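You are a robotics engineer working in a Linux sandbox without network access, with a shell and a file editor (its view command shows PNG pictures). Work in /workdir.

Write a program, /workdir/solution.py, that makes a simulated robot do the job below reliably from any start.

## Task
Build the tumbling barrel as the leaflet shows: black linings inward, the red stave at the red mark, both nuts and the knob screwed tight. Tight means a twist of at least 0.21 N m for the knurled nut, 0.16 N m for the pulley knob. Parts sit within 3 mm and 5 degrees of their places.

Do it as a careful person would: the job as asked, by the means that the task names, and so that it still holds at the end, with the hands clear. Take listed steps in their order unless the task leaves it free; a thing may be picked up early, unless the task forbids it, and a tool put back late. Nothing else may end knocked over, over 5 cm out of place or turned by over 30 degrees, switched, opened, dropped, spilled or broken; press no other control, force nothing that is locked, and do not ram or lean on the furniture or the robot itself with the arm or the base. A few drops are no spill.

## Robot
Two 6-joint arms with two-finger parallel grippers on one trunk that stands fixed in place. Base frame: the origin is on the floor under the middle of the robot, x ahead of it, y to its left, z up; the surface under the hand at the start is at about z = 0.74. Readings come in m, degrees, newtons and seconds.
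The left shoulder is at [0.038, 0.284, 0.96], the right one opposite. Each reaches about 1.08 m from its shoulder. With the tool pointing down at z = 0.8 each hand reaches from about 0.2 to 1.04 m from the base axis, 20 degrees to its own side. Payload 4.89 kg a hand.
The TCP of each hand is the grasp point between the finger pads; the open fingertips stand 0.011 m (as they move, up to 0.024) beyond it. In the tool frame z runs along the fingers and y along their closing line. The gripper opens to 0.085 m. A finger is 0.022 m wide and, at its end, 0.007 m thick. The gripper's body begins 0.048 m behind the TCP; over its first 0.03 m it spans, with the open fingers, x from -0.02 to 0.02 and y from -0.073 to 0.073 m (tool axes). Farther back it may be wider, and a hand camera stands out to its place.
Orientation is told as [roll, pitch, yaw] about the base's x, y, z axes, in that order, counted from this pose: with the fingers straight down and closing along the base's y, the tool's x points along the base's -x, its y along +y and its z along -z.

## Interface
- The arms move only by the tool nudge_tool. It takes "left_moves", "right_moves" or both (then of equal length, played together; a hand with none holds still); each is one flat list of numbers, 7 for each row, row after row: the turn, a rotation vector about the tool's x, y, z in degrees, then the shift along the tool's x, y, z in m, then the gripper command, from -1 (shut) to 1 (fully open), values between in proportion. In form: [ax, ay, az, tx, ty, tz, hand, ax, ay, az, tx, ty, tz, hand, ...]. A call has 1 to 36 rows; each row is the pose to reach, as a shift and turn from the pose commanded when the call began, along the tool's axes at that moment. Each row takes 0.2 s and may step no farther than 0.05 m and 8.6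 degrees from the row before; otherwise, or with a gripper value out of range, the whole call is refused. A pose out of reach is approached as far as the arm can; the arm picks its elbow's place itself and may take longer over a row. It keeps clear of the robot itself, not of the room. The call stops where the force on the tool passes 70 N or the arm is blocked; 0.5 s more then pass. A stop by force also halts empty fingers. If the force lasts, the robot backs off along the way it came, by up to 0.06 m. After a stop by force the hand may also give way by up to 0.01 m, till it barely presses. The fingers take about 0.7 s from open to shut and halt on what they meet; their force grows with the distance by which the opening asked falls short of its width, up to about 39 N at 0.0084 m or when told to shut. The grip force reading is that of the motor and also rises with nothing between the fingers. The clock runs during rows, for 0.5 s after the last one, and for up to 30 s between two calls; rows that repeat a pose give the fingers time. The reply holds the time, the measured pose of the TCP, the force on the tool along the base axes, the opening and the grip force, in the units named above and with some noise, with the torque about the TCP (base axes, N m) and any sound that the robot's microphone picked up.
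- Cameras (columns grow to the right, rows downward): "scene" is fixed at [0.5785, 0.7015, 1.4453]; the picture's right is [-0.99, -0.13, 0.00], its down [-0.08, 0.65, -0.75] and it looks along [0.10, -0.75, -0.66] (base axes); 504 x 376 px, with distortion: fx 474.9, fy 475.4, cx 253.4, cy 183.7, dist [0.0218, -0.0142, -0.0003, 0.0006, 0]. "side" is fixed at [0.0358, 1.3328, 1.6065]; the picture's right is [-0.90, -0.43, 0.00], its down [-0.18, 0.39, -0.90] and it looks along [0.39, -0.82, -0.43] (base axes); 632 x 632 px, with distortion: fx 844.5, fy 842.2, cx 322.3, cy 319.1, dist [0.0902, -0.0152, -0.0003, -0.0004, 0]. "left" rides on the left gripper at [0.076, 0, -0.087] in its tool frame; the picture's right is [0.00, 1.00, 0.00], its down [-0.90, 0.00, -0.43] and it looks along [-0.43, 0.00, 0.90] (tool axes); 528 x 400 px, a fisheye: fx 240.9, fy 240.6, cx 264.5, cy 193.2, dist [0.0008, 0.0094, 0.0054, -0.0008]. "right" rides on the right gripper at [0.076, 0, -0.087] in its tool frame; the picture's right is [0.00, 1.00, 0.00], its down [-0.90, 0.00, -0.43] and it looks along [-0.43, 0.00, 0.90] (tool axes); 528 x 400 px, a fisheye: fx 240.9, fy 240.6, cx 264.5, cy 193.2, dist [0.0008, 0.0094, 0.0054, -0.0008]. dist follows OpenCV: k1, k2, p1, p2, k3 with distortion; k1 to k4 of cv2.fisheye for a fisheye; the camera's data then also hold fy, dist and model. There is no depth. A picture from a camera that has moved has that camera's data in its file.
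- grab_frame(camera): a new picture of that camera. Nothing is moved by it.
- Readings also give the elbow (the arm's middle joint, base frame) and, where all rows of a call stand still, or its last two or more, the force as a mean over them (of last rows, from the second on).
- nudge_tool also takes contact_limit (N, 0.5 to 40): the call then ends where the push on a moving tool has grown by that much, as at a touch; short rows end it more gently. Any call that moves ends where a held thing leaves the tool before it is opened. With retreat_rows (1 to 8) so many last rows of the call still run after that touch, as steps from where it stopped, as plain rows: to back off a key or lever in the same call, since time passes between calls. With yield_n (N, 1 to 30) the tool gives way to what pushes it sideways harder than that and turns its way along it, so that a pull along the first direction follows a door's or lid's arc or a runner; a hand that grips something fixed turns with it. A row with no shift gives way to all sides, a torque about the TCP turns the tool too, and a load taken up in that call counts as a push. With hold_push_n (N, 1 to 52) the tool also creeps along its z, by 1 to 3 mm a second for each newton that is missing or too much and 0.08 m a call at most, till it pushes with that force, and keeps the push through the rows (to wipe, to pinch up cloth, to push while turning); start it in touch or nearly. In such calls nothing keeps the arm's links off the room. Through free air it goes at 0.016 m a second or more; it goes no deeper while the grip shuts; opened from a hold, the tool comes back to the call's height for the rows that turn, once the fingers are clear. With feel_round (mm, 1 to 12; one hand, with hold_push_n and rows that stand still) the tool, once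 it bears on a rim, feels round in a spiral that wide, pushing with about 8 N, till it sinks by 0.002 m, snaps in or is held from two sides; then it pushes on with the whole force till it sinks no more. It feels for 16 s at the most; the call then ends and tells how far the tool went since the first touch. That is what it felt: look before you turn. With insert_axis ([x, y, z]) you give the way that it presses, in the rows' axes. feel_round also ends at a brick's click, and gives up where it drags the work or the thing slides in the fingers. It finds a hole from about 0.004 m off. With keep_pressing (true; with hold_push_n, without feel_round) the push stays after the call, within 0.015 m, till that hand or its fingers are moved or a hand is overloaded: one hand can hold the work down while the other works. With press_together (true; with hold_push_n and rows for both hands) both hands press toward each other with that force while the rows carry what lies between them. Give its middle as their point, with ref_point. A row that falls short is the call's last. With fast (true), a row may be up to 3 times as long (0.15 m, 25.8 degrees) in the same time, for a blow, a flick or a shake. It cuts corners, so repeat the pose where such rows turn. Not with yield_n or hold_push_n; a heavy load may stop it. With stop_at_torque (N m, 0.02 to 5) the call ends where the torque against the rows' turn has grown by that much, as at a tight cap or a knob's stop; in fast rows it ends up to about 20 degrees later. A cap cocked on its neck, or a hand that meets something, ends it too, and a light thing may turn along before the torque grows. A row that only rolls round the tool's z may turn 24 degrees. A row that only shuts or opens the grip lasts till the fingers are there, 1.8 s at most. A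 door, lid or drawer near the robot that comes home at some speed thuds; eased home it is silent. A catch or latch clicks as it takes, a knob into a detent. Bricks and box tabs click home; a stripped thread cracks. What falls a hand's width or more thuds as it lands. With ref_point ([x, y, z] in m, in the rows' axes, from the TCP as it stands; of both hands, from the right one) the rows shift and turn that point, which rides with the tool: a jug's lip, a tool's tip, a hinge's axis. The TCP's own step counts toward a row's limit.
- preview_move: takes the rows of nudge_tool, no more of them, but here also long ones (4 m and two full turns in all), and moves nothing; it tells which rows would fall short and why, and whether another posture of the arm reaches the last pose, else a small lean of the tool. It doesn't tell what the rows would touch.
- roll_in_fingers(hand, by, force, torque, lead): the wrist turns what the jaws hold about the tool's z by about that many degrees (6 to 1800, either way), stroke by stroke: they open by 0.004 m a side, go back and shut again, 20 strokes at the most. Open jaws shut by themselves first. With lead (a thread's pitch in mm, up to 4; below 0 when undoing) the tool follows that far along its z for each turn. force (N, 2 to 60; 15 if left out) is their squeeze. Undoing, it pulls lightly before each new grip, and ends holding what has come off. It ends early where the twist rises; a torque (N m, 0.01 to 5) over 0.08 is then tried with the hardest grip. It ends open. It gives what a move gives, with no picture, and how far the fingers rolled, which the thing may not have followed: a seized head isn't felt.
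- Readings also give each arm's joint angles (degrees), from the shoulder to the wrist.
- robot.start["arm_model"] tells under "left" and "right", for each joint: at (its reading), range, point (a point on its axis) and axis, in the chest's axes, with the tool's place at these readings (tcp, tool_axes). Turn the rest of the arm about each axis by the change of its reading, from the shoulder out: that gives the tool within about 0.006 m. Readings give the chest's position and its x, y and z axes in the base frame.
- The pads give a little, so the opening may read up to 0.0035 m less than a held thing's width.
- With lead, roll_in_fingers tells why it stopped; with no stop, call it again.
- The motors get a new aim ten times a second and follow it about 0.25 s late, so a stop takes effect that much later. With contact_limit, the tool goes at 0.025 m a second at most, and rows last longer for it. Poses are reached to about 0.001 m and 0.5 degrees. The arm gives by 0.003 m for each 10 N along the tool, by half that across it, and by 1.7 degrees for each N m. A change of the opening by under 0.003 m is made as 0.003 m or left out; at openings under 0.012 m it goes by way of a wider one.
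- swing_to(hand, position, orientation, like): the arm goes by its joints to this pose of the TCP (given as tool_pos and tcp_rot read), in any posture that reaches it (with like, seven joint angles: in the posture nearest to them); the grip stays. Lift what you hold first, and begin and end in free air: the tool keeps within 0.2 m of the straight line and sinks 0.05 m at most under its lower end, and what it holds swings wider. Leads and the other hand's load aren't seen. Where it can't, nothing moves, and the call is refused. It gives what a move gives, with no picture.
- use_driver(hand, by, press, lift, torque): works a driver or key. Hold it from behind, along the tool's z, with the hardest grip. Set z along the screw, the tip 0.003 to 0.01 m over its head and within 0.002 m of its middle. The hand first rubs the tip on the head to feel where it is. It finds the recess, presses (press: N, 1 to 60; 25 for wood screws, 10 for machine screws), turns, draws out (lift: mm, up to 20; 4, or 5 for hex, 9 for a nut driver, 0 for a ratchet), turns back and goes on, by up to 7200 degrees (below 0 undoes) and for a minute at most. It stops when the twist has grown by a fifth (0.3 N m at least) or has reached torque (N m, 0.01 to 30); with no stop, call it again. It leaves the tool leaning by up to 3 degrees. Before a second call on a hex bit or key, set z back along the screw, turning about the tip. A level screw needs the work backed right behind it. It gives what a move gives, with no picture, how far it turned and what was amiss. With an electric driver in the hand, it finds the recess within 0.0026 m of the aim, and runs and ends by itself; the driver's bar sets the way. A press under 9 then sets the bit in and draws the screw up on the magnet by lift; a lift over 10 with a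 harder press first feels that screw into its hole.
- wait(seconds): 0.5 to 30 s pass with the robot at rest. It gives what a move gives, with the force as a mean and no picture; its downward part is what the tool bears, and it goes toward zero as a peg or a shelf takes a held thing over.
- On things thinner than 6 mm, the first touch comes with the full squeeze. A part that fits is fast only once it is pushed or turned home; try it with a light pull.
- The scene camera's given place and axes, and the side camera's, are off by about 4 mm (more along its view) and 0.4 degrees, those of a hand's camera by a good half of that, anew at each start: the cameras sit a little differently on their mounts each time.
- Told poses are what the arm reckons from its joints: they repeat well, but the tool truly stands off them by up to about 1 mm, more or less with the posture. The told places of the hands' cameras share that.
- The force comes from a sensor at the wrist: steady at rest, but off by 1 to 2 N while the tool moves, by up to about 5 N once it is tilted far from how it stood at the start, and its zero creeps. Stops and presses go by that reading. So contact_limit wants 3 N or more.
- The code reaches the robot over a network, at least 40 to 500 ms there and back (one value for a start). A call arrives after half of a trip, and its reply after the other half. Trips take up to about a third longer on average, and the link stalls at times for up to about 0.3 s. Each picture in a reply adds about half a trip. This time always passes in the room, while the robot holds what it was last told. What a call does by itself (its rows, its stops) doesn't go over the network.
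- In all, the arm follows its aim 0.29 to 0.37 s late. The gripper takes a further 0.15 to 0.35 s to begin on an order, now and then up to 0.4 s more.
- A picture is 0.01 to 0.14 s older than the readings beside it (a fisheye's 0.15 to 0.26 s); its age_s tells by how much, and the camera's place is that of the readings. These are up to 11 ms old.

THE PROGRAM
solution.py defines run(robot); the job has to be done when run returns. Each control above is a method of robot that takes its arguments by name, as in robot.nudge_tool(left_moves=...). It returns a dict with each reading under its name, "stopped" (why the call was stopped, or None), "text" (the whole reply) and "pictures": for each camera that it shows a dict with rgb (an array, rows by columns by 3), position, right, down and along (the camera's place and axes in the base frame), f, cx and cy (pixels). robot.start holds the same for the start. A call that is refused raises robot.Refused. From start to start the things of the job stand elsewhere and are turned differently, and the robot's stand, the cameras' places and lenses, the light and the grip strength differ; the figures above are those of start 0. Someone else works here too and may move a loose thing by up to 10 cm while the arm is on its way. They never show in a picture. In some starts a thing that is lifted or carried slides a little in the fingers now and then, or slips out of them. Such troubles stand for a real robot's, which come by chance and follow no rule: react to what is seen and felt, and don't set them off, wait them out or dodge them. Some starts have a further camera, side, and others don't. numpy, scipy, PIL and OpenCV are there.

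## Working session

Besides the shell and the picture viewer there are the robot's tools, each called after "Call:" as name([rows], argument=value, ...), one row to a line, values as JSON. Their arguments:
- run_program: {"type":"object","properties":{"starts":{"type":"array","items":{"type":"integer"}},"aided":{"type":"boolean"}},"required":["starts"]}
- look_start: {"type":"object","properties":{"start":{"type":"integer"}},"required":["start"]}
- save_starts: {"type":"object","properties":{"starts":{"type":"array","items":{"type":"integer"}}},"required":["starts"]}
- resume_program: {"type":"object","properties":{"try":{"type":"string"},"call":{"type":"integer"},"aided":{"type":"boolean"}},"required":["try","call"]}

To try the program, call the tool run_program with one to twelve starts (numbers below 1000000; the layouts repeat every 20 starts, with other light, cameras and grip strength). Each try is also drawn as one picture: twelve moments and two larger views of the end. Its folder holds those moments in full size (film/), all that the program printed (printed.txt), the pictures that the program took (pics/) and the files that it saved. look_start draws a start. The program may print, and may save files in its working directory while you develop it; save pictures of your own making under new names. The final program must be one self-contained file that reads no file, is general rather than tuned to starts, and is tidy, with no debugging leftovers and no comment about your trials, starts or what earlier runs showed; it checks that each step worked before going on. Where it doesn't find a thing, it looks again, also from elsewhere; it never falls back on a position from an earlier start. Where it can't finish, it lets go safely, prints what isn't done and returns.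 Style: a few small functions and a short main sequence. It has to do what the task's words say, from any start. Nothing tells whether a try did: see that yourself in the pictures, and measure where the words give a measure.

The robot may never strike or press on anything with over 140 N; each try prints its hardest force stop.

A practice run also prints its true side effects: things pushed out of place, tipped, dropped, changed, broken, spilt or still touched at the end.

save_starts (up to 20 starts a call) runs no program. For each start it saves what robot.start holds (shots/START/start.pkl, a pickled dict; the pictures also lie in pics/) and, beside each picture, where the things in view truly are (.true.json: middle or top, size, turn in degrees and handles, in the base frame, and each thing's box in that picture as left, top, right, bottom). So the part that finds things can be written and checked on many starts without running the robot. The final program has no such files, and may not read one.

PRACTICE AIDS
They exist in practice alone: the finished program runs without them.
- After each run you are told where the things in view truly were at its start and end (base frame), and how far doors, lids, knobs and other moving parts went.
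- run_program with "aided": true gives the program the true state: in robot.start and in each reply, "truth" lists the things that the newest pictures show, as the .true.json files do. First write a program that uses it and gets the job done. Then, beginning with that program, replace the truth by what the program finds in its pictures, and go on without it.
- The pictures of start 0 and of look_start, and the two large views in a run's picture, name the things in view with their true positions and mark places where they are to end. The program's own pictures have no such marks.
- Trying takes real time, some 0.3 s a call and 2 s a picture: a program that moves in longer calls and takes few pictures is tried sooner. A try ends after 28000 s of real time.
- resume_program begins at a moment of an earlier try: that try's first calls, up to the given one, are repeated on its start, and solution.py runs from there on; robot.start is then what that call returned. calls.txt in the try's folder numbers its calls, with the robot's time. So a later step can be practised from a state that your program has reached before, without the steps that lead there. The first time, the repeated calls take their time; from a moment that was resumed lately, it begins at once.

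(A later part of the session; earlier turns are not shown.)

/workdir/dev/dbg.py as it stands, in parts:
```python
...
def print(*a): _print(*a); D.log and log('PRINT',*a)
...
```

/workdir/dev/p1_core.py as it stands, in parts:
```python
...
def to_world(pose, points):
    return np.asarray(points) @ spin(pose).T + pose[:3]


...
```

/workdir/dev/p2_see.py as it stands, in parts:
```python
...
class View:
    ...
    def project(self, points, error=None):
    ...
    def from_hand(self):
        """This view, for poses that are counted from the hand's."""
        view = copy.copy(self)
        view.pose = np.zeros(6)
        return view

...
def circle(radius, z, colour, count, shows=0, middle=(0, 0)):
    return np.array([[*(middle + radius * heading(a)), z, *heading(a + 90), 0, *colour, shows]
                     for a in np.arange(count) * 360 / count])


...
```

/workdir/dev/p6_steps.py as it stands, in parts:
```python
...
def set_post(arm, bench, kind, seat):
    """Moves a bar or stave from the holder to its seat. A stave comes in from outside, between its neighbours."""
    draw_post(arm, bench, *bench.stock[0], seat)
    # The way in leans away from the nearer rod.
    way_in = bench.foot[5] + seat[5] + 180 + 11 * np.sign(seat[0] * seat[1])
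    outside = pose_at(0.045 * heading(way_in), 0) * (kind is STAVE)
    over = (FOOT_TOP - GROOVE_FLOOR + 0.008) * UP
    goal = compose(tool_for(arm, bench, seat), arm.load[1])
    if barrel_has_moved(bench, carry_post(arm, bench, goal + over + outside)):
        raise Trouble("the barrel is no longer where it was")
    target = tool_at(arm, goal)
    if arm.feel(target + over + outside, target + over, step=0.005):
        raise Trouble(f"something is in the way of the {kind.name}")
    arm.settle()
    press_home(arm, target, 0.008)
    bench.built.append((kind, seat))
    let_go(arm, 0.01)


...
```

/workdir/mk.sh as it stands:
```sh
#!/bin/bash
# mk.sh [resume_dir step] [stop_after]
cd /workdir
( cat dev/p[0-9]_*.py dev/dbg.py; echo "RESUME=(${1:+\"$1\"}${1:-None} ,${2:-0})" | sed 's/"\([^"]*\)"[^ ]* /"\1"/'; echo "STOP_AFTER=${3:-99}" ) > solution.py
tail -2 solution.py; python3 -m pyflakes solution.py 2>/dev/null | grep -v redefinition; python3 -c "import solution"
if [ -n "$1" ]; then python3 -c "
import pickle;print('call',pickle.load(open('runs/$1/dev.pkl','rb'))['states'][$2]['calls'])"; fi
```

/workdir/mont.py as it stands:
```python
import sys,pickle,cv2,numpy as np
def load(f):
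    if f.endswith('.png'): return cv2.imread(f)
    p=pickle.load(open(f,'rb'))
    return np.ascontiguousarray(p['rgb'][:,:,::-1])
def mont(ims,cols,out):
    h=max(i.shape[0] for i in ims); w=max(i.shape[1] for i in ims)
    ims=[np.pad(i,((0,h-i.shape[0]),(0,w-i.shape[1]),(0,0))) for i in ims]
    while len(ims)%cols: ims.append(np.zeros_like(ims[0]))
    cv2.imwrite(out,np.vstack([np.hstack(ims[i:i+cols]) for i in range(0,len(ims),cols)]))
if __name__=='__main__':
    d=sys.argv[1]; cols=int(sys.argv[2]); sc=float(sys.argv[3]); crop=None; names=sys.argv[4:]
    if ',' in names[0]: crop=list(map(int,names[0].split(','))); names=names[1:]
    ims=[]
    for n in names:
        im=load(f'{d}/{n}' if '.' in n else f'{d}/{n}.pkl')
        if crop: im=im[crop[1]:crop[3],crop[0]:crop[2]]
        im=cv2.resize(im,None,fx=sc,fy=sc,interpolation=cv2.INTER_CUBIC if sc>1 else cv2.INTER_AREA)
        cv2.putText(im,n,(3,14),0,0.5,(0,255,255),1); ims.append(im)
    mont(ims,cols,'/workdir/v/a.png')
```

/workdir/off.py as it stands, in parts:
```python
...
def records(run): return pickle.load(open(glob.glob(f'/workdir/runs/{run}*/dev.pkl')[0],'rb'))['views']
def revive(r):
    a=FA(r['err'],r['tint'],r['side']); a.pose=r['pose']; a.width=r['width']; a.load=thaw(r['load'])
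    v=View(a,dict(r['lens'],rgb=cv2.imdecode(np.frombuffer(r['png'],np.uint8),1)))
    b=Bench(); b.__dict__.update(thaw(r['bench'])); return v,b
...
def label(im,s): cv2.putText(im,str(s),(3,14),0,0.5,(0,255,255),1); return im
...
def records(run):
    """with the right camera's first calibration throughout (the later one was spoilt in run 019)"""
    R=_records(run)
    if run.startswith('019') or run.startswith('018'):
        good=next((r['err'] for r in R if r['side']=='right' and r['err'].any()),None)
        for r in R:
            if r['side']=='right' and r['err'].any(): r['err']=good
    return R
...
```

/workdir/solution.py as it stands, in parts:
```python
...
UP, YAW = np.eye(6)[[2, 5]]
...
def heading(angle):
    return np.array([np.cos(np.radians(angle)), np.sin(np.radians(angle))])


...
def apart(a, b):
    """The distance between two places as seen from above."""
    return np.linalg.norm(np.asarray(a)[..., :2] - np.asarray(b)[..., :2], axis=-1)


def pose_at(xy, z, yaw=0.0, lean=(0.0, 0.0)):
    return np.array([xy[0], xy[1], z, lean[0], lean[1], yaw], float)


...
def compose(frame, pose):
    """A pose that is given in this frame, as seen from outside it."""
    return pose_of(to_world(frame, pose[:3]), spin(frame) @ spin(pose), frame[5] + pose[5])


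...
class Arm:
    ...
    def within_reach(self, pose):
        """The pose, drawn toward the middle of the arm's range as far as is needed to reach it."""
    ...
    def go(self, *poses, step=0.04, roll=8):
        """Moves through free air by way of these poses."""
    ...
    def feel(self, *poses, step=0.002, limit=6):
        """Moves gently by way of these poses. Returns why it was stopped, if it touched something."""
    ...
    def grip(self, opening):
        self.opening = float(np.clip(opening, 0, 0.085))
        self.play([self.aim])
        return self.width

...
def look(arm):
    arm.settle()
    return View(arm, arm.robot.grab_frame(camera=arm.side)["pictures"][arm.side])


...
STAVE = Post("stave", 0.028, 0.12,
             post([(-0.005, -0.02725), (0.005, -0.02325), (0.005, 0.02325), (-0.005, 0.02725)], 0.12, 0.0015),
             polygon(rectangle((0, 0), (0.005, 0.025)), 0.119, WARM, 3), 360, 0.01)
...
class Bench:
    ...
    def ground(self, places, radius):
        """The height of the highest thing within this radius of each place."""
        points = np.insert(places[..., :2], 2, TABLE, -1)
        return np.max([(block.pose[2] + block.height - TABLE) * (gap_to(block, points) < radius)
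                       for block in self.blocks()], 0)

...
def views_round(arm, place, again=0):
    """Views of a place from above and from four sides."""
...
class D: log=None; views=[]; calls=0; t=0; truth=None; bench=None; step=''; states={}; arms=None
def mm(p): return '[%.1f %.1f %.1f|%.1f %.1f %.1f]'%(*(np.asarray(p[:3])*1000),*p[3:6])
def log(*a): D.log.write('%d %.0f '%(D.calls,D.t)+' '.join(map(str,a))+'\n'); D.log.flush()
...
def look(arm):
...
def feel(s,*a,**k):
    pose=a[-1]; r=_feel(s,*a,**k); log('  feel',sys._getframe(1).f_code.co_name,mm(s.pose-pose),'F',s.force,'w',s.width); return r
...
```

```bash
cd /workdir; cat dev/dbg.py off.py lg.sh turns.sh f30.py; ls runs | tail -50
```

```text
# ---- development only
import pickle, time, sys, io, traceback
np.set_printoptions(suppress=True,precision=4,linewidth=170)
KINDS={k.name:k for k in (FOOT,PLATE,RACK,SPACER,NUT,PULLEY,KNOB,STAVE,BAR)}
class D: log=None; views=[]; calls=0; t=0; truth=None; bench=None; step=''; states={}; arms=None
def mm(p): return '[%.1f %.1f %.1f|%.1f %.1f %.1f]'%(*(np.asarray(p[:3])*1000),*p[3:6])
def log(*a): D.log.write('%d %.0f '%(D.calls,D.t)+' '.join(map(str,a))+'\n'); D.log.flush()
def freeze(x):
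    if isinstance(x,(Part,Post)): return ('KIND',x.name)
    if isinstance(x,(list,tuple)): return type(x)(freeze(y) for y in x)
    if isinstance(x,dict): return {k:freeze(v) for k,v in x.items()}
    return x.copy() if isinstance(x,np.ndarray) else x
def thaw(x):
    if isinstance(x,tuple) and len(x)==2 and isinstance(x[0],str) and x[0]=='KIND': return KINDS[x[1]]
    if isinstance(x,(list,tuple)): return type(x)(thaw(y) for y in x)
    if isinstance(x,dict): return {k:thaw(v) for k,v in x.items()}
    return x
class Spy:
    def __init__(s,r): s.r=r; s.start=r.start; s.Refused=r.Refused
    def __getattr__(s,n):
        f=getattr(s.r,n)
        def g(**k):
            r=D.last=f(**k); D.calls+=1; D.t=r.get('t',D.t)
            if 'truth' in r and n=='grab_frame': T=r['truth']; D.truth=T['things'] if isinstance(T,dict) else T
            if r.get('stopped') and 'changed by as much' not in r['stopped'] and 'torque grew' not in r['stopped']: log('   STOP',r['stopped'][:200])
            snd={k:v for k,v in r.items() if 'sound' in k or 'hear' in k}
            for line in r.get('text','').split('\n'):
                if any(w in line for w in ('sound','hear','thud','click','crack')): log('   SOUND',line[:150])
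            return r
        return g
_look=look
def look(arm):
    v=_look(arm); who=sys._getframe(1).f_code.co_name; b=D.bench
    lens={k:x for k,x in v.lens.items() if k!='rgb'}
    D.views.append(dict(n=len(D.views),call=D.calls,t=D.t,who=who,step=D.step,side=arm.side,pose=arm.pose,width=arm.width,err=arm.camera_error,tint=arm.tint,lens=lens,
        png=cv2.imencode('.png',v.lens['rgb'])[1].tobytes(),load=freeze(arm.load),truth=D.truth,bench=freeze({k:x for k,x in b.__dict__.items() if k not in('ever_bare','to_tall')})))
    s=''
    if arm.load is not None and D.truth:
        kind,held=arm.load; h={'top plate':.072,'knob':.02}.get(kind.name,kind.height)
        c=to_world(compose(arm.pose,held),[0,0,h/2]); key={'pulley':'belt'}.get(kind.name,kind.name)
        T=[t for t in D.truth if key in t['name'] and 'holder' not in t['name']]
        if T:
            t=min(T,key=lambda t:np.linalg.norm(t['centre']-c)); s='held truth off %s tilt %s'%((((t['centre']-c)@spin(arm.pose))*1000).round(1),t['tilt'])
    log(' look',len(D.views)-1,who,mm(arm.pose),s); return v
_fit=fit
def fit(views,model,pose,*a,**k):
    p,m=_fit(views,model,pose,*a,**k); who=sys._getframe(1).f_code.co_name
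    if who!='<genexpr>': log('  fit',who,'m%.2f'%m,'d',mm(p-pose),'' if not k.get('calibrate') else 'cam '+mm(views[0].arm.camera_error)+' at '+mm(p))
    return p,m
_search=search
def search(views,model,pose,*a,**k):
    p,m=_search(views,model,pose,*a,**k); log('  search',sys._getframe(1).f_code.co_name,'m%.2f'%m,'d',mm(p-pose),'at',mm(p)); return p,m
_feel=Arm.feel
def feel(s,*a,**k):
    pose=a[-1]; r=_feel(s,*a,**k); log('  feel',sys._getframe(1).f_code.co_name,mm(s.pose-pose),'F',s.force,'w',s.width); return r
Arm.feel=feel
_play=Arm.play
def play(s,poses,**k):
    r=_play(s,poses,**k); who=sys._getframe(1).f_code.co_name
    if who=='roll_down': log('   turn yaw %.0f z %.1f T %.2f%s F'%(s.pose[5],s.pose[2]*1000,s.twist,'!' if r else ''),s.force,s.width)
    if who=='grip' and s.opening==0: log('  grip',s.width,'F',s.force,D.last[s.side+'_gripper_force'])
    return r
Arm.play=play
def traced(name):
    f=globals()[name]
    def g(*a,**k):
        try: r=f(*a,**k)
        except Trouble as e: log('  TROUBLE in',name,e); raise
        log('  '+name,'->',mm(r) if isinstance(r,np.ndarray) and len(r)==6 else r); return r
    globals()[name]=g
for _n in ('slide_of_post','plan_grasp','free_spot','slide_foot','recover','read_staves'): traced(_n)
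_read_loose=Bench.read_loose
def read_loose(s,v): _read_loose(s,v); log('  loose',*[k.name+str((p[:2]*1000).round()) for k,p in s.loose])
Bench.read_loose=read_loose
_print=print
def print(*a): _print(*a); D.log and log('PRINT',*a)
_rs=read_staves
def read_staves(arm,b): _rs(arm,b); log('  staves',[(round(s[0]*1000),round(s[1]*1000),round(s[5])) for k,s in b.stock[2:]])
_carry=carry_out
def carry_out(step,bench):
    i=D.index=D.index+1
    if i<RESUME[1]: return True
    if i>STOP_AFTER: raise KeyboardInterrupt
    D.bench=bench; D.step='%d %s'%(i,step[0]); log('STEP',D.step)
    D.states[i]=freeze(dict(calls=D.calls,bench=bench.__dict__,arms=[{k:v for k,v in a.__dict__.items() if k!='robot'} for a in D.arms]))
    return _carry(step,bench)
_plan=plan
def plan(left,right,bench):
    D.arms=left,right; steps=_plan(left,right,bench)
    if RESUME[0]:
        st=thaw(pickle.load(open('/workdir/runs/%s/dev.pkl'%RESUME[0],'rb'))['states'][RESUME[1]]); D.calls=st['calls']
        bench.__dict__.update(st['bench'])
        for a,d in zip(D.arms,st['arms']): a.__dict__.update(d)
    return steps
_run=run
def run(robot):
    D.log=open('log.txt','w'); D.views=[]; D.states={}; D.calls=0; D.index=-1; D.truth=None
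    try: _run(Spy(robot))
    except KeyboardInterrupt: print('dev stop')
    except Exception: print(traceback.format_exc()[-900:])
    finally: pickle.dump(dict(views=D.views,states=D.states),open('dev.pkl','wb')); print('calls',D.calls,'t',D.t,'views',len(D.views))
"""offline access to saved views"""
import pickle,glob,sys,os,numpy as np,cv2
from mont import mont
np.set_printoptions(suppress=True,precision=4,linewidth=170)
src=''.join(open(f).read() for f in sorted(glob.glob('/workdir/dev/p[0-9]_*.py')))
exec(compile(src,'sol','exec'),globals())
class FA:
    def __init__(s,err=None,tint=None,side='left'): s.camera_error=np.zeros(6) if err is None else np.array(err,float); s.tint=tint; s.side=side
def start_view(i,side,arm=None):
    s=pickle.load(open(f'/workdir/shots/{i}/start.pkl','rb')); a=arm or FA(side=side)
    a.pose=pose_at(s[side+'_tool_pos'],s[side+'_tool_pos'][2]); a.width=0.085
    return View(a,s['pictures'][side])
def load_view(f,arm=None):
    p=pickle.load(open(f if f.endswith('.pkl') else f+'.pkl','rb'))
    if 'pictures' in p:
        p=list(p['pictures'].values())[0]; C=np.stack([p['right'],p['down'],p['along']],1); R=C@CAMERA_AXES.T; p['tool']=(p['position']-R@CAMERA_PLACE,R)
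    if arm is None: arm=FA(p['err'],p['tint'],p['side'])
    arm.pose=p['pose'] if 'pose' in p else pose_of(p['tool'][0],p['tool'][1]@TOOL_DOWN)
    arm.width=p.get('width',p.get('reading',{}).get(arm.side+'_grip_width',0.085))
    return View(arm,p)
def overlay(v,model,pose,sc=4,pad=12,size=None,dots=True):
    im=np.ascontiguousarray(v.lens['rgb'][:,:,::-1]).copy(); im[~v.clear]=im[~v.clear]*0.8+(40,0,40)
    rows,px,ac,ct=find_edges(v,model,pose,1.5,v.arm.camera_error)
    uv=v.project(to_world(pose,model[:,:3]))
    lo=np.clip(uv.min(0)-pad,0,[520,390]).astype(int); hi=np.clip(uv.max(0)+pad,10,[528,400]).astype(int)
    if size: sc=size/max(hi-lo)
    im=cv2.resize(im[lo[1]:hi[1],lo[0]:hi[0]],None,fx=sc,fy=sc,interpolation=cv2.INTER_CUBIC)
    if dots:
      for r,q,a,c in zip(rows,px,ac,ct):
        ok=abs((uv[r]-q)@a)<0.7 and c>0.012
        cv2.circle(im,tuple(((uv[r]-lo+0.5)*sc*8).astype(int)),10,(0,255,0) if ok else (0,0,255),-1,cv2.LINE_AA,3)
    return im
def groups(views,parts,pose):
    """mean outward miss of each edge group in mm"""
    out=[]
    for m in parts:
        d=[];cs=[]
        for v in views:
            rows,px,ac,ct=find_edges(v,m,pose,2,v.arm.camera_error)
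            P=to_world(pose,m[rows,:3]); n=np.cross(m[rows,3:6],[0,0,1])@spin(pose).T
            k=np.sum((v.project(P+1e-3*n)-v.project(P))*ac,1)
            d+=list((np.sum((px-v.project(P))*ac,1)/k)[ct>0.012]); cs+=list(ct)
        out.append('%.2f±%.2f(c%.2f)'%(np.median(d),np.median(np.abs(d-np.median(d))),np.median(cs)) if d else '-')
    return ' '.join(out)
def back(v,px,z):
    r=least_squares(lambda p:v.project(np.array([p[0],p[1],z]))-px,v.camera()[0][:2]+0.01); return r.x
KINDS={k.name:k for k in (FOOT,PLATE,RACK,SPACER,NUT,PULLEY,KNOB,STAVE,BAR)}
def thaw(x):
    if isinstance(x,tuple) and len(x)==2 and isinstance(x[0],str) and x[0]=='KIND': return KINDS[x[1]]
    if isinstance(x,(list,tuple)): return type(x)(thaw(y) for y in x)
    if isinstance(x,dict): return {k:thaw(v) for k,v in x.items()}
    return x
def records(run): return pickle.load(open(glob.glob(f'/workdir/runs/{run}*/dev.pkl')[0],'rb'))['views']
def revive(r):
    a=FA(r['err'],r['tint'],r['side']); a.pose=r['pose']; a.width=r['width']; a.load=thaw(r['load'])
    v=View(a,dict(r['lens'],rgb=cv2.imdecode(np.frombuffer(r['png'],np.uint8),1)))
    b=Bench(); b.__dict__.update(thaw(r['bench'])); return v,b
def true_of(r,name,near):
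    T=[t for t in r['truth'] or [] if name in t['name'] and 'holder' not in t['name']]
    return min(T,key=lambda t:apart(t['centre'],near)) if T else None
def label(im,s): cv2.putText(im,str(s),(3,14),0,0.5,(0,255,255),1); return im
def mm(p): return '[%.1f %.1f %.1f|%.1f %.1f %.1f]'%(*(np.asarray(p[:3])*1000),*p[3:6])
_records=records
def records(run):
    """with the right camera's first calibration throughout (the later one was spoilt in run 019)"""
    R=_records(run)
    if run.startswith('019') or run.startswith('018'):
        good=next((r['err'] for r in R if r['side']=='right' and r['err'].any()),None)
        for r in R:
            if r['side']=='right' and r['err'].any(): r['err']=good
    return R
def truth_off(r,v):
    kind,held=v.arm.load
    hh={'top plate':.072,'knob':.02}.get(kind.name,kind.height)
    c=to_world(compose(v.pose,held),[0,0,hh/2]); t=true_of(r,{'pulley':'belt'}.get(kind.name,kind.name),c)
    off=((t['centre']-c)@spin(v.pose))*1000 if t else np.full(3,np.nan)
    if np.abs(off).max()>10: off[:]=np.nan
    return off
RUNS=sorted(os.path.basename(os.path.dirname(f)) for f in glob.glob('/workdir/runs/*/dev.pkl') if os.path.basename(os.path.dirname(f))>='018')
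#!/bin/bash
# lg.sh run first_step last_step
awk -v a=$2 -v b=$3 '/STEP/{s=$4} s>=a&&s<=b' /workdir/runs/$1/log.txt | grep -v "changed by as much" | sed 's/  */ /g;s/-0\.0\b/0/g;s/\b0\.0\b/0/g' | cut -c1-${4:-140}
#!/bin/bash
/workdir/lg.sh $1 $2 $3 | grep -v -E "plan_grasp|close_on|look|KEY" | awk '/turn yaw/{printf "%s/%s ", $5,$9; next} /twist/{printf "(%s) ",$4; next} /grip/{printf "g%s ",$4; next} {print}' | cut -c1-${4:-700}
from off import *
def hold_scores(view,kind,held):
    view=view.from_hand()
    shifts=np.stack(np.meshgrid(np.arange(-8,8.1,0.25),[0],np.arange(-30,3.1,0.25),indexing='ij'),-1).reshape(-1,3)/1000
    rings=to_world(held,kind.corners).reshape(4,4,3)
    def strength(ring,side):
        ends=ring[np.argsort(side*ring[:,0])[:2]]
        px=view.project(np.linspace(*ends,9)[2:-2]+shifts[:,None])
        step=np.log(view.sample(px+(0,1))[0]/view.sample(px-(0,1))[0]).mean(1)
        s=np.linalg.norm(step,axis=1); return s/(s+0.2)
    return shifts,np.array([strength(rings[0],1),strength(rings[2],1),strength(rings[3],1),strength(rings[3],-1)])
if __name__=='__main__':
  out=[]
  for run in sys.argv[1:]:
    for r in records(run):
        if r['load'] is None or r['load'][0][1] not in('stave','lifter bar') or r['who'] not in('carry_post','line_up'): continue
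        v,b=revive(r); k,held=v.arm.load
        c=to_world(compose(v.pose,held),[0,0,k.height/2]); t=true_of(r,k.name,c)
        if t is None: continue
        off=((t['centre']-c)@spin(v.pose))*1000
        if np.abs(off).max()>35: continue
        sh,S=hold_scores(v,k,held)
        sc=np.array([1,.4,.6,1])@S+0.35*np.exp(-np.sum(sh**2,1)/2/.0015**2)
        i=sc.argmax(); far=np.linalg.norm(sh-sh[i],axis=1)>.0035
        e=sh[i]*1000-off; out.append([*e,sc[i],sc[i]-sc[far].max()])
        if np.abs(e[[0,2]]).max()>1.6 or np.abs(off).max()>2.5 or out[-1][-1]<.2: print(run,r['n'],k.name,'true',off.round(1),'est',sh[i]*1000,'score %.2f margin %.2f'%tuple(out[-1][3:]),S[:,i].round(2))
  out=np.array(out); print(len(out),'mean',out.mean(0),'sd',out.std(0),'min',out.min(0))
009_start11
009_start13
009_start14
009_start2
009_start4
009_start5
009_start6
009_start7
009_start8
010_start11
011_start11
012_start11
013_start11
014_start11
015_start11
016_start11
017_start11
018_start2
019_start0
019_start1
019_start4
019_start5
019_start7
019_start9
020_start3
020_start6
020_start8
021_start3
022_start0
022_start10
022_start11
022_start12
022_start13
022_start14
022_start15
022_start16
022_start17
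022_start18
022_start19
022_start6
023_start15
024_start15
025_start15
026_start11
026_start15
026_start19
027_start11
027_start13
027_start16
027_start17
```

```bash
cd /workdir; python3 f30.py 026_start11 026_start15 026_start19 027_start11 027_start13 027_start16 027_start17 2>&1 | tail -30; ./lg.sh 027_start13 3 5 | head -60
```

```text
026_start11 17 lifter bar true [1.  0.8 0.1] est [-2.25  0.    3.  ] score 1.74 margin 0.05 [0.58 0.33 0.44 0.75]
026_start11 32 stave true [ 1.5 -0.3 -0.2] est [-0.25  0.    0.5 ] score 2.51 margin 0.92 [0.69 0.54 0.65 0.89]
026_start11 34 stave true [ 1.3  0.3 -0.1] est [0.25 0.   1.5 ] score 2.27 margin 0.64 [0.77 0.25 0.52 0.88]
026_start11 36 stave true [ 1.6 -0.8 -0.1] est [0.25 0.   1.5 ] score 2.08 margin 0.36 [0.56 0.29 0.51 0.89]
026_start11 39 stave true [0.4 0.4 0.4] est [-1.25  0.    0.5 ] score 2.21 margin 0.54 [0.79 0.59 0.16 0.85]
026_start15 24 lifter bar true [0.4 0.2 0.2] est [0.   0.   0.75] score 1.82 margin 0.18 [0.15 0.4  0.73 0.77]
026_start19 24 lifter bar true [-0.8  0.3 -0.3] est [-0.5  0.   0.5] score 2.53 margin 0.17 [0.72 0.59 0.7  0.84]
026_start19 27 lifter bar true [-0.8 -0.1 -0.3] est [-0.5  0.   0.5] score 2.27 margin 0.20 [0.73 0.34 0.72 0.66]
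026_start19 43 stave true [ 0.9 -0.4 -3.1] est [-1.    0.   -1.25] score 2.07 margin 0.39 [0.75 0.31 0.58 0.65]
026_start19 44 stave true [ 0.7  0.4 -3.7] est [-1.  0. -1.] score 2.13 margin 0.48 [0.71 0.38 0.65 0.66]
026_start19 60 stave true [ 1.1  0.3 -6.4] est [ 0.25  0.   -5.5 ] score 2.05 margin 0.26 [0.67 0.55 0.48 0.88]
026_start19 61 stave true [ 1.   0.2 -6.5] est [-0.25  0.   -4.75] score 1.81 margin 0.25 [0.57 0.51 0.44 0.78]
027_start11 17 lifter bar true [-0.2  0.8  0.5] est [0.75 0.   0.  ] score 1.84 margin 0.11 [0.25 0.55 0.56 0.73]
027_start11 36 stave true [ 0.2  0.3 -0.4] est [0.   0.   1.25] score 2.35 margin 0.59 [0.76 0.33 0.56 0.87]
027_start11 38 stave true [ 1.7 -0.5 -0.5] est [0.   0.   1.25] score 2.19 margin 0.39 [0.56 0.34 0.6  0.88]
027_start13 17 lifter bar true [-0.2  0.2 -1.1] est [0.25 0.   0.5 ] score 1.65 margin 0.05 [0.07 0.23 0.65 0.77]
027_start16 17 lifter bar true [ 1.1  0.1 -0.3] est [ 8.  0. -7.] score 1.95 margin 0.14 [0.81 0.28 0.59 0.67]
027_start17 17 lifter bar true [-0.5  0.4 -0.1] est [ 7.  0. -7.] score 1.96 margin 0.18 [0.86 0.12 0.66 0.65]
027_start17 39 stave true [-0.1  0.2 -0.2] est [0.  0.  0.5] score 1.63 margin 0.19 [0.41 0.59 0.43 0.4 ]
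103 mean [-0.331  -0.1854  0.4782  2.2428  0.5529] sd [1.2867 0.5145 1.185  0.2399 0.2013] min [-3.2228 -1.1683 -6.9017  1.6303  0.0507]
48 95 STEP 3 a lifter bar
51 102 look 14 draw_post [504.8 283.3 915.8|-0.2 -0.1 -66.6] 
51 102 fit draw_post m0.58 d [0 0.1 0|0 0 -0.2] 
53 107 feel close_on [0.2 0.4 0.3|-0.2 -0.1 0] F [-0.5 -0.4 0.1] w 0.0275
54 109 grip 0.0119 F [-0.5 -0.5 0.1] 43.8
56 112 feel carry_post [-0.1 0.3 0|-0.2 -0.1 0] F [-0.1 -0.7 -0.5] w 0.0119
58 114 look 15 carry_post [505.1 283.1 875.0|-0.2 -0.1 -66.6] held truth off [-0.1 -0.1 0. ] tilt 0
58 114 slide_of_post -> [-0. 0. 0.]
59 131 feel carry_post [-0.5 0.3 -0.3|0.1 0.1 -0.2] F [-0.7 0.6 -0.5] w 0.0119
61 132 look 16 carry_post [510.0 -4.4 874.8|0.1 0.1 -75.1] held truth off [-0.3 0.2 -0.8] tilt 0
61 132 slide_of_post -> [-0. 0. 0.]
62 139 feel carry_post [-0.5 -0.3 -0.1|0.1 0 0.1] F [-0.8 -0.7 -0.2] w 0.0119
64 140 look 17 carry_post [599.9 -35.3 875.1|0.1 0 -77.1] held truth off [-0.2 0.2 -1.1] tilt 0
64 140 slide_of_post -> [0.008 0. 0.003]
64 140 PRINT Trouble with a lifter bar: the lifter bar has slid too far in the fingers.
64 140 PRINT dev stop
64 140 PRINT calls 64 t 140.2 views 18
```

```bash
cd /workdir; cat > f31.py <<'E'
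from off import *
ims=[]
for run,n in (('027_start13',16),('027_start13',17),('027_start16',17),('027_start17',17)):
    r=records(run)[n]; v,b=revive(r); print(run,n,r['who'],r['load'] and r['load'][0])
    im=np.ascontiguousarray(v.lens['rgb'][:,:,::-1]).copy()
    lo=np.array([190,130]); hi=np.array([340,380]); sc=3
    im=cv2.resize(im[lo[1]:hi[1],lo[0]:hi[0]],None,fx=sc,fy=sc,interpolation=cv2.INTER_CUBIC)
    if r['load']:
        k,held=v.arm.load
        for p in v.from_hand().project(to_world(held,k.corners)):
            cv2.circle(im,tuple(((p-lo+.5)*sc).astype(int)),2,(0,255,0),-1)
    ims.append(label(im,run+' %d'%n))
mont(ims,4,'v/a.png')
E
python3 f31.py
```

```text
027_start13 16 carry_post ('KIND', 'lifter bar')
027_start13 17 carry_post ('KIND', 'lifter bar')
027_start16 17 carry_post ('KIND', 'lifter bar')
027_start17 17 carry_post ('KIND', 'lifter bar')
```

View /workdir/v/a.png

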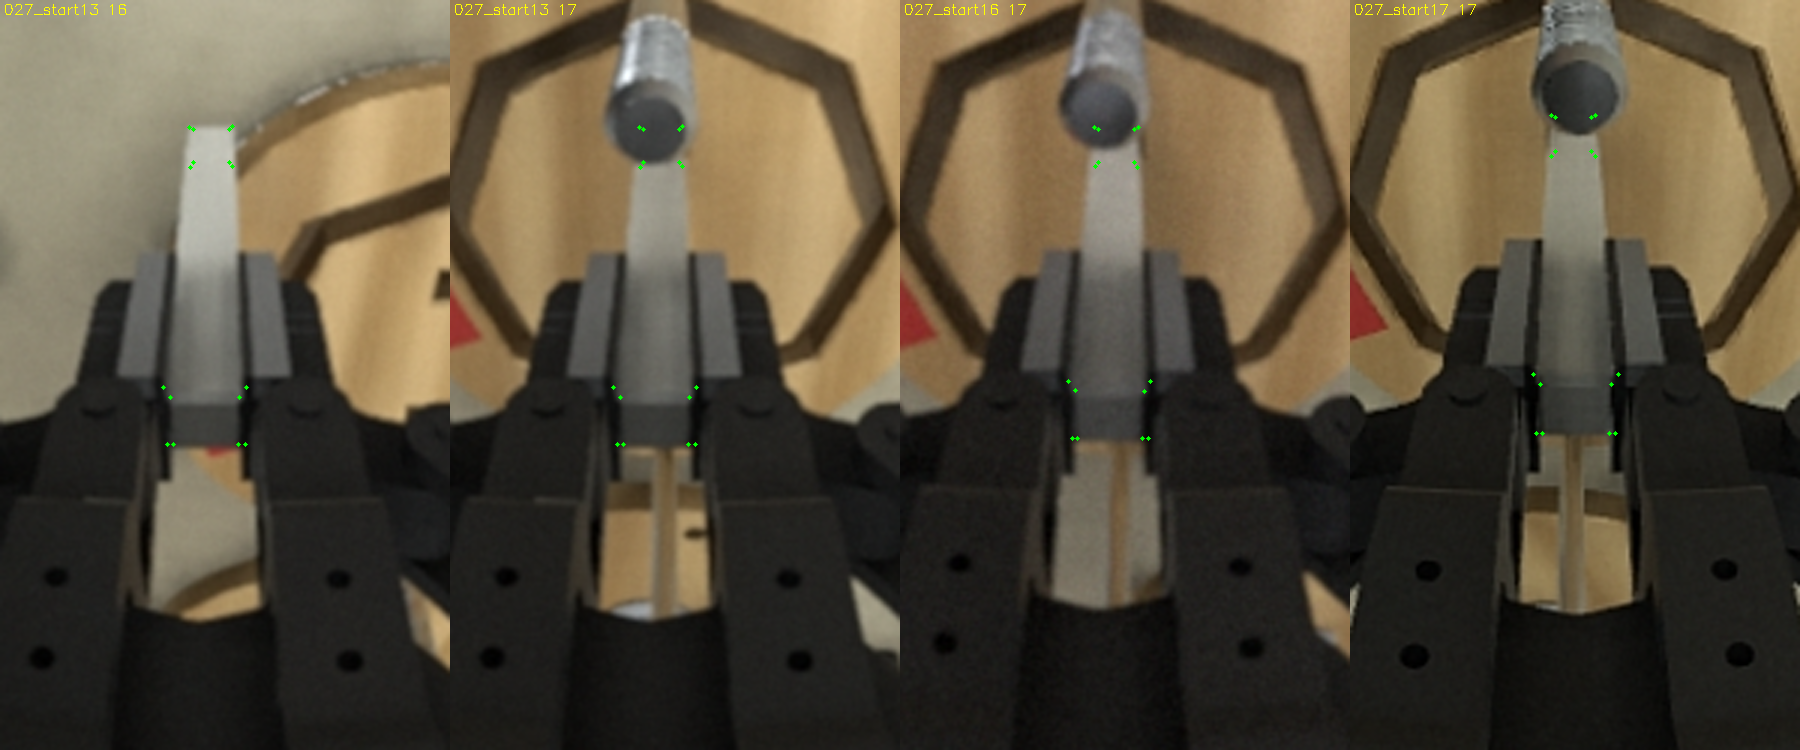

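```bash
cd /workdir; grep -h DROP -A1 runs/027_start11/log.txt runs/027_start17/log.txt runs/026_start15/log.txt runs/026_start11/log.txt | cut -c1-220; cat > f31.py <<'E'
from off import *
ims=[]
for run in ('027_start11','027_start17'):
    R=[r for r in records(run) if r['who']=='views_round']
    for r in R[:15:1][0:10]:
        v,b=revive(r); ims.append(label(np.ascontiguousarray(v.lens['rgb'][:,:,::-1]).copy(),run+' %d'%r['n']))
mont([cv2.resize(i,None,fx=.75,fy=.75,interpolation=cv2.INTER_AREA) for i in ims],5,'v/a.png')
E
python3 f31.py; tail -45 solution.py | head -50
```

```text
79 148 DROP lifter bar [755.3 326.9 887.6|-3.0 -8.5 -96.0]
82 152  look 19 views_round [815.2 393.5 980.1|0.1 0.2 -131.5] 
--
135 240 DROP stave [517.0 86.5 899.4|4.4 -7.6 -67.7]
140 248  look 30 views_round [600.2 120.7 980.1|-0.0 0.1 -157.5] 
--
217 384 DROP stave [628.0 260.8 899.4|1.6 9.1 68.9]
222 394  look 44 views_round [694.6 321.4 980.0|0.1 -0.0 -137.6] 
--
88 162 DROP lifter bar [579.7 147.9 886.5|-1.1 -9.2 -92.1]
91 166  look 19 views_round [657.4 193.7 979.4|-0.2 -0.3 -149.5] 
--
145 253 DROP stave [627.5 83.1 898.7|-0.8 9.1 -65.9]
150 260  look 29 views_round [708.6 122.5 979.6|-0.0 -0.2 -154.0] 
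--
235 400 DROP stave [790.1 89.4 899.6|-7.2 5.8 -33.4]
240 408  look 43 views_round [868.4 134.5 980.4|-0.2 -0.0 -149.4] 
--
296 490 DROP stave [717.4 212.3 899.1|-7.7 -5.7 55.1]
299 497  look 53 views_round [787.3 269.2 979.4|-0.1 0.2 -141.2] 
--
326 535 DROP stave [624.2 170.0 899.3|-4.0 -8.3 75.5]
329 544  look 59 views_round [698.9 220.3 980.2|0.1 0.2 -146.3] 
_print=print
def print(*a): _print(*a); D.log and log('PRINT',*a)
_rs=read_staves
def read_staves(arm,b): _rs(arm,b); log('  staves',[(round(s[0]*1000),round(s[1]*1000),round(s[5])) for k,s in b.stock[2:]])
_carry=carry_out
def carry_out(step,bench):
    i=D.index=D.index+1
    if i<RESUME[1]: return True
    if i>STOP_AFTER: raise KeyboardInterrupt
    D.bench=bench; D.step='%d %s'%(i,step[0]); log('STEP',D.step)
    D.states[i]=freeze(dict(calls=D.calls,bench=bench.__dict__,arms=[{k:v for k,v in a.__dict__.items() if k!='robot'} for a in D.arms]))
    return _carry(step,bench)
_plan=plan
def plan(left,right,bench):
    D.arms=left,right; steps=_plan(left,right,bench)
    if RESUME[0]:
        st=thaw(pickle.load(open('/workdir/runs/%s/dev.pkl'%RESUME[0],'rb'))['states'][RESUME[1]]); D.calls=st['calls']
        bench.__dict__.update(st['bench'])
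        for a,d in zip(D.arms,st['arms']): a.__dict__.update(d)
    return steps
_run=run
def run(robot):
    D.log=open('log.txt','w'); D.views=[]; D.states={}; D.calls=0; D.index=-1; D.truth=None
    try: _run(Spy(robot))
    except KeyboardInterrupt: print('dev stop')
    except Exception: print(traceback.format_exc()[-900:])
    finally: pickle.dump(dict(views=D.views,states=D.states),open('dev.pkl','wb')); print('calls',D.calls,'t',D.t,'views',len(D.views))
RESUME=(None ,0)
STOP_AFTER=12
_cp=carry_post; _sp=set_post
rng=np.random.default_rng()
def set_post(arm,bench,kind,seat):
    if D.index not in (4,6,9,11,12): return _sp(arm,bench,kind,seat)
    draw_post(arm, bench, *bench.stock[0], seat)
    goal = compose(tool_for(arm, bench, seat), arm.load[1]); start=compose(arm.aim,arm.load[1])
    out=pose_at(0.045*heading(bench.foot[5]+seat[5]+180),0.026)*[kind is STAVE]*np.ones(6)
    P=route(arm,bench,start,goal+out); n=rng.integers(3,len(P)); z=0.74+0.05
    way=np.linspace(pose_at(start,z,start[5]),pose_at(goal,z,goal[5]),len(P)); way[:,:2]=P
    arm.go(*[tool_at(arm,p) for p in way[:n]])
    arm.go(compose(arm.aim,pose_at((0,0),0,0,(rng.choice([-9,9]),rng.uniform(-5,5)))))
    where=arm.pose; arm.load=None; arm.grip(0.04); arm.go(arm.within_reach(pose_at(arm.aim,.98,arm.aim[5])))
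    log('DROP',kind.name,mm(where)); bench.stray=(kind,where)
    views_round(arm,where)
    log([(t['name'],t['centre'],t['tilt']) for t in D.truth if apart(t['centre'],where)<0.13 and ('stave' in t['name'] or ' bar' in t['name'])])
def recover(arm,bench): raise KeyboardInterrupt
```

View /workdir/v/a.png

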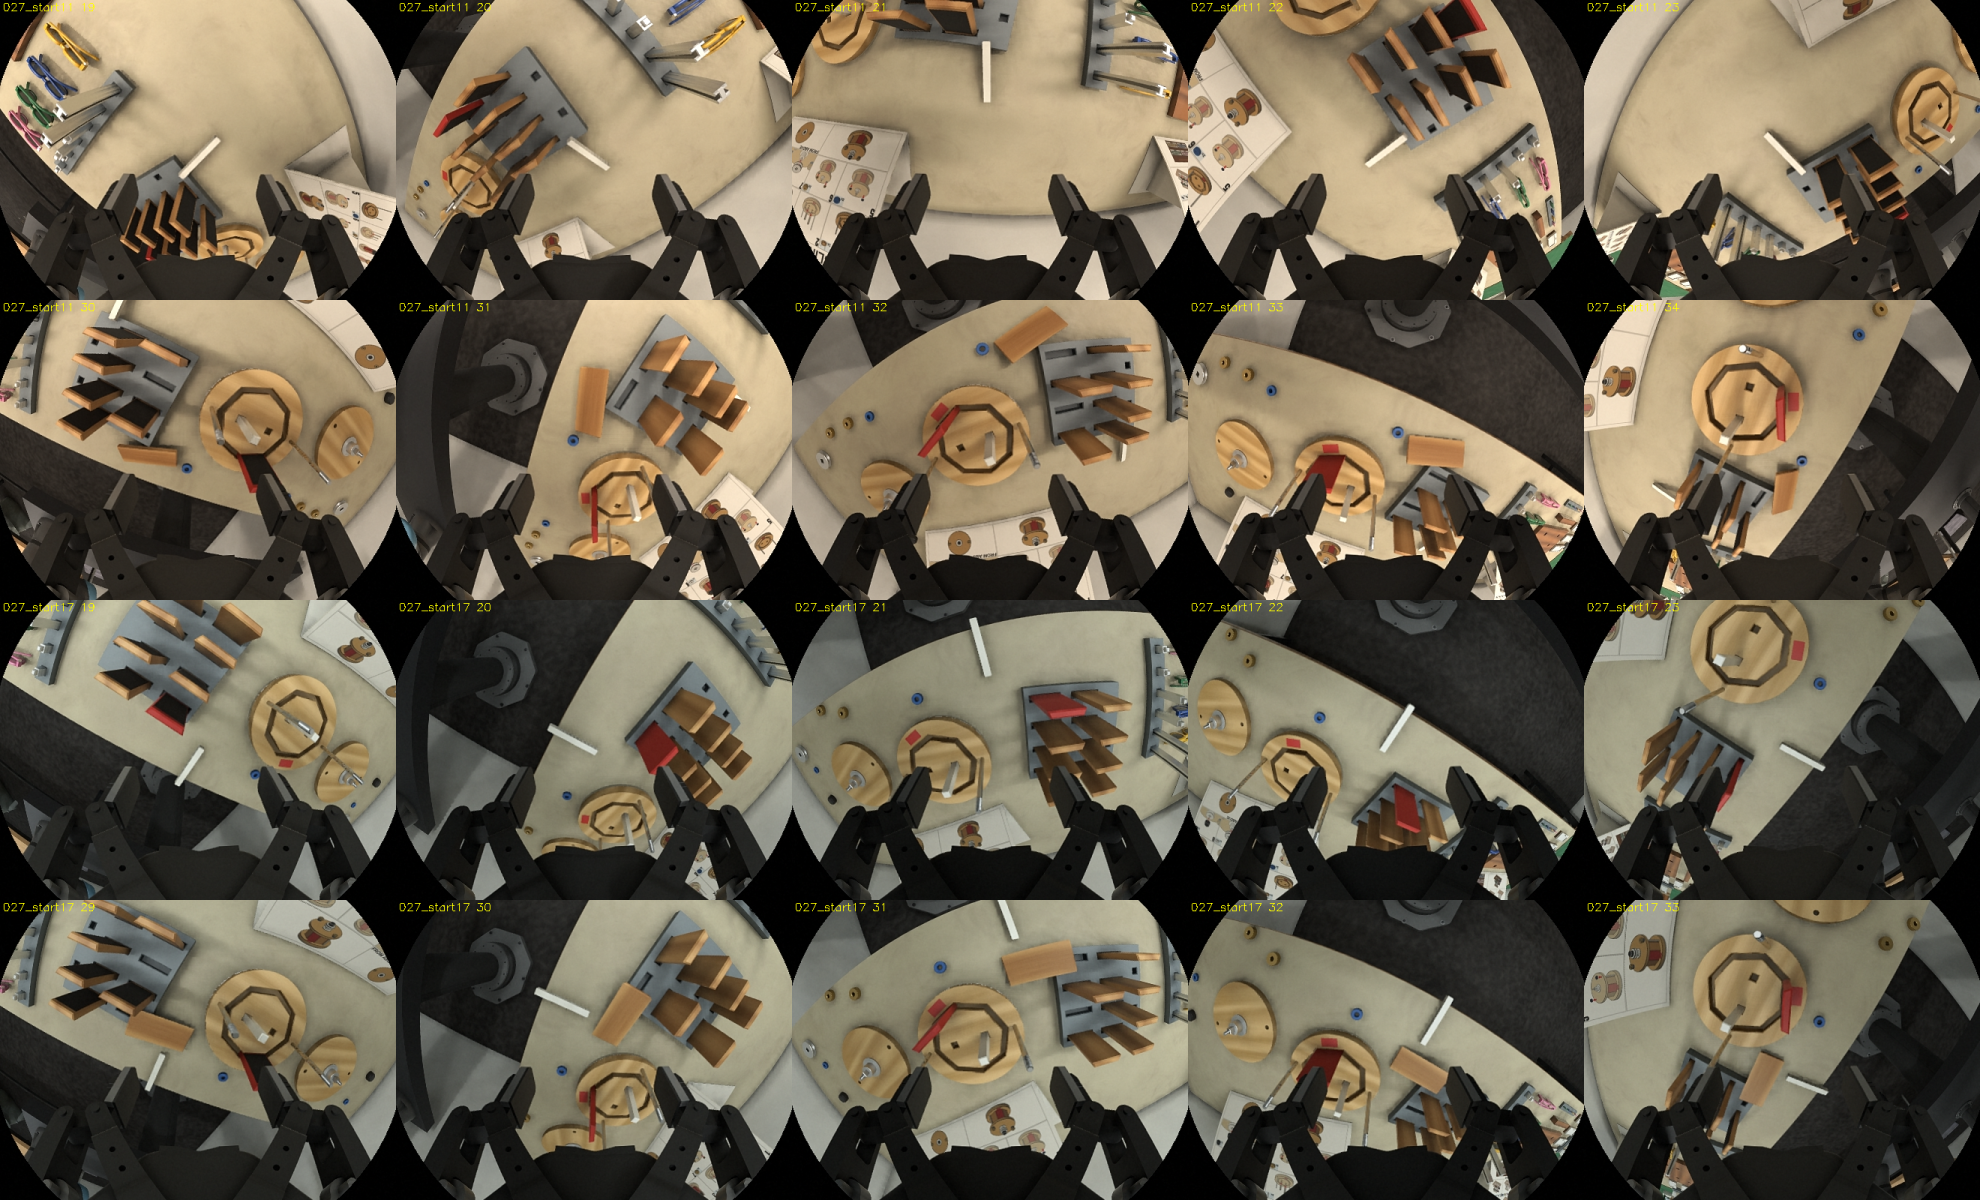

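```bash
cd /workdir; python3 - <<'E'
import re
p='dev/p6_steps.py'; s=open(p).read()
s=s.replace("outside = pose_at(0.045 * heading(way_in), 0) * (kind is STAVE)","outside = pose_at((0.045 if kind is STAVE else 0.02) * heading(way_in), 0)")
open(p,'w').write(s)
E
cat > dev/e12.py <<'E'
_sp=set_post
def set_post(arm,bench,kind,seat):
    try: return _sp(arm,bench,kind,seat)
    except Trouble as e:
        print('T',D.step,e)
        if arm.load is None: raise
        where=compose(arm.pose,arm.load[1]); log('LOST',kind.name,mm(where),'ground',bench.ground(where[None],0.03),'w',arm.width,'F',arm.force)
        arm.load=None
        if 'slipped' not in str(e):
            arm.feel(arm.aim-0.05*UP); arm.grip(0.03)
        else: look(arm)
        arm.go(arm.within_reach(pose_at(arm.aim,.98,arm.aim[5])))
        bench.stray=(kind,where)
        views_round(arm,where)
        t=min([t for t in D.truth if kind.name in t['name'] and 'holder' not in t['name']],key=lambda t:apart(t['centre'],where))
        print('  ->',t['name'],(np.array(t['centre'])-where[:3]*[1,1,0]-[0,0,.74]).round(3),t['tilt'],'ground %.3f'%bench.ground(where[None],0.005)[0],'%.3f'%bench.ground(where[None],0.03)[0])
        bench.built.append((kind,seat))
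def recover(arm,bench): raise KeyboardInterrupt
E
./mk.sh "" "" 12; cat dev/e12.py >> solution.py
```

```text
RESUME=(None ,0)
STOP_AFTER=12
```

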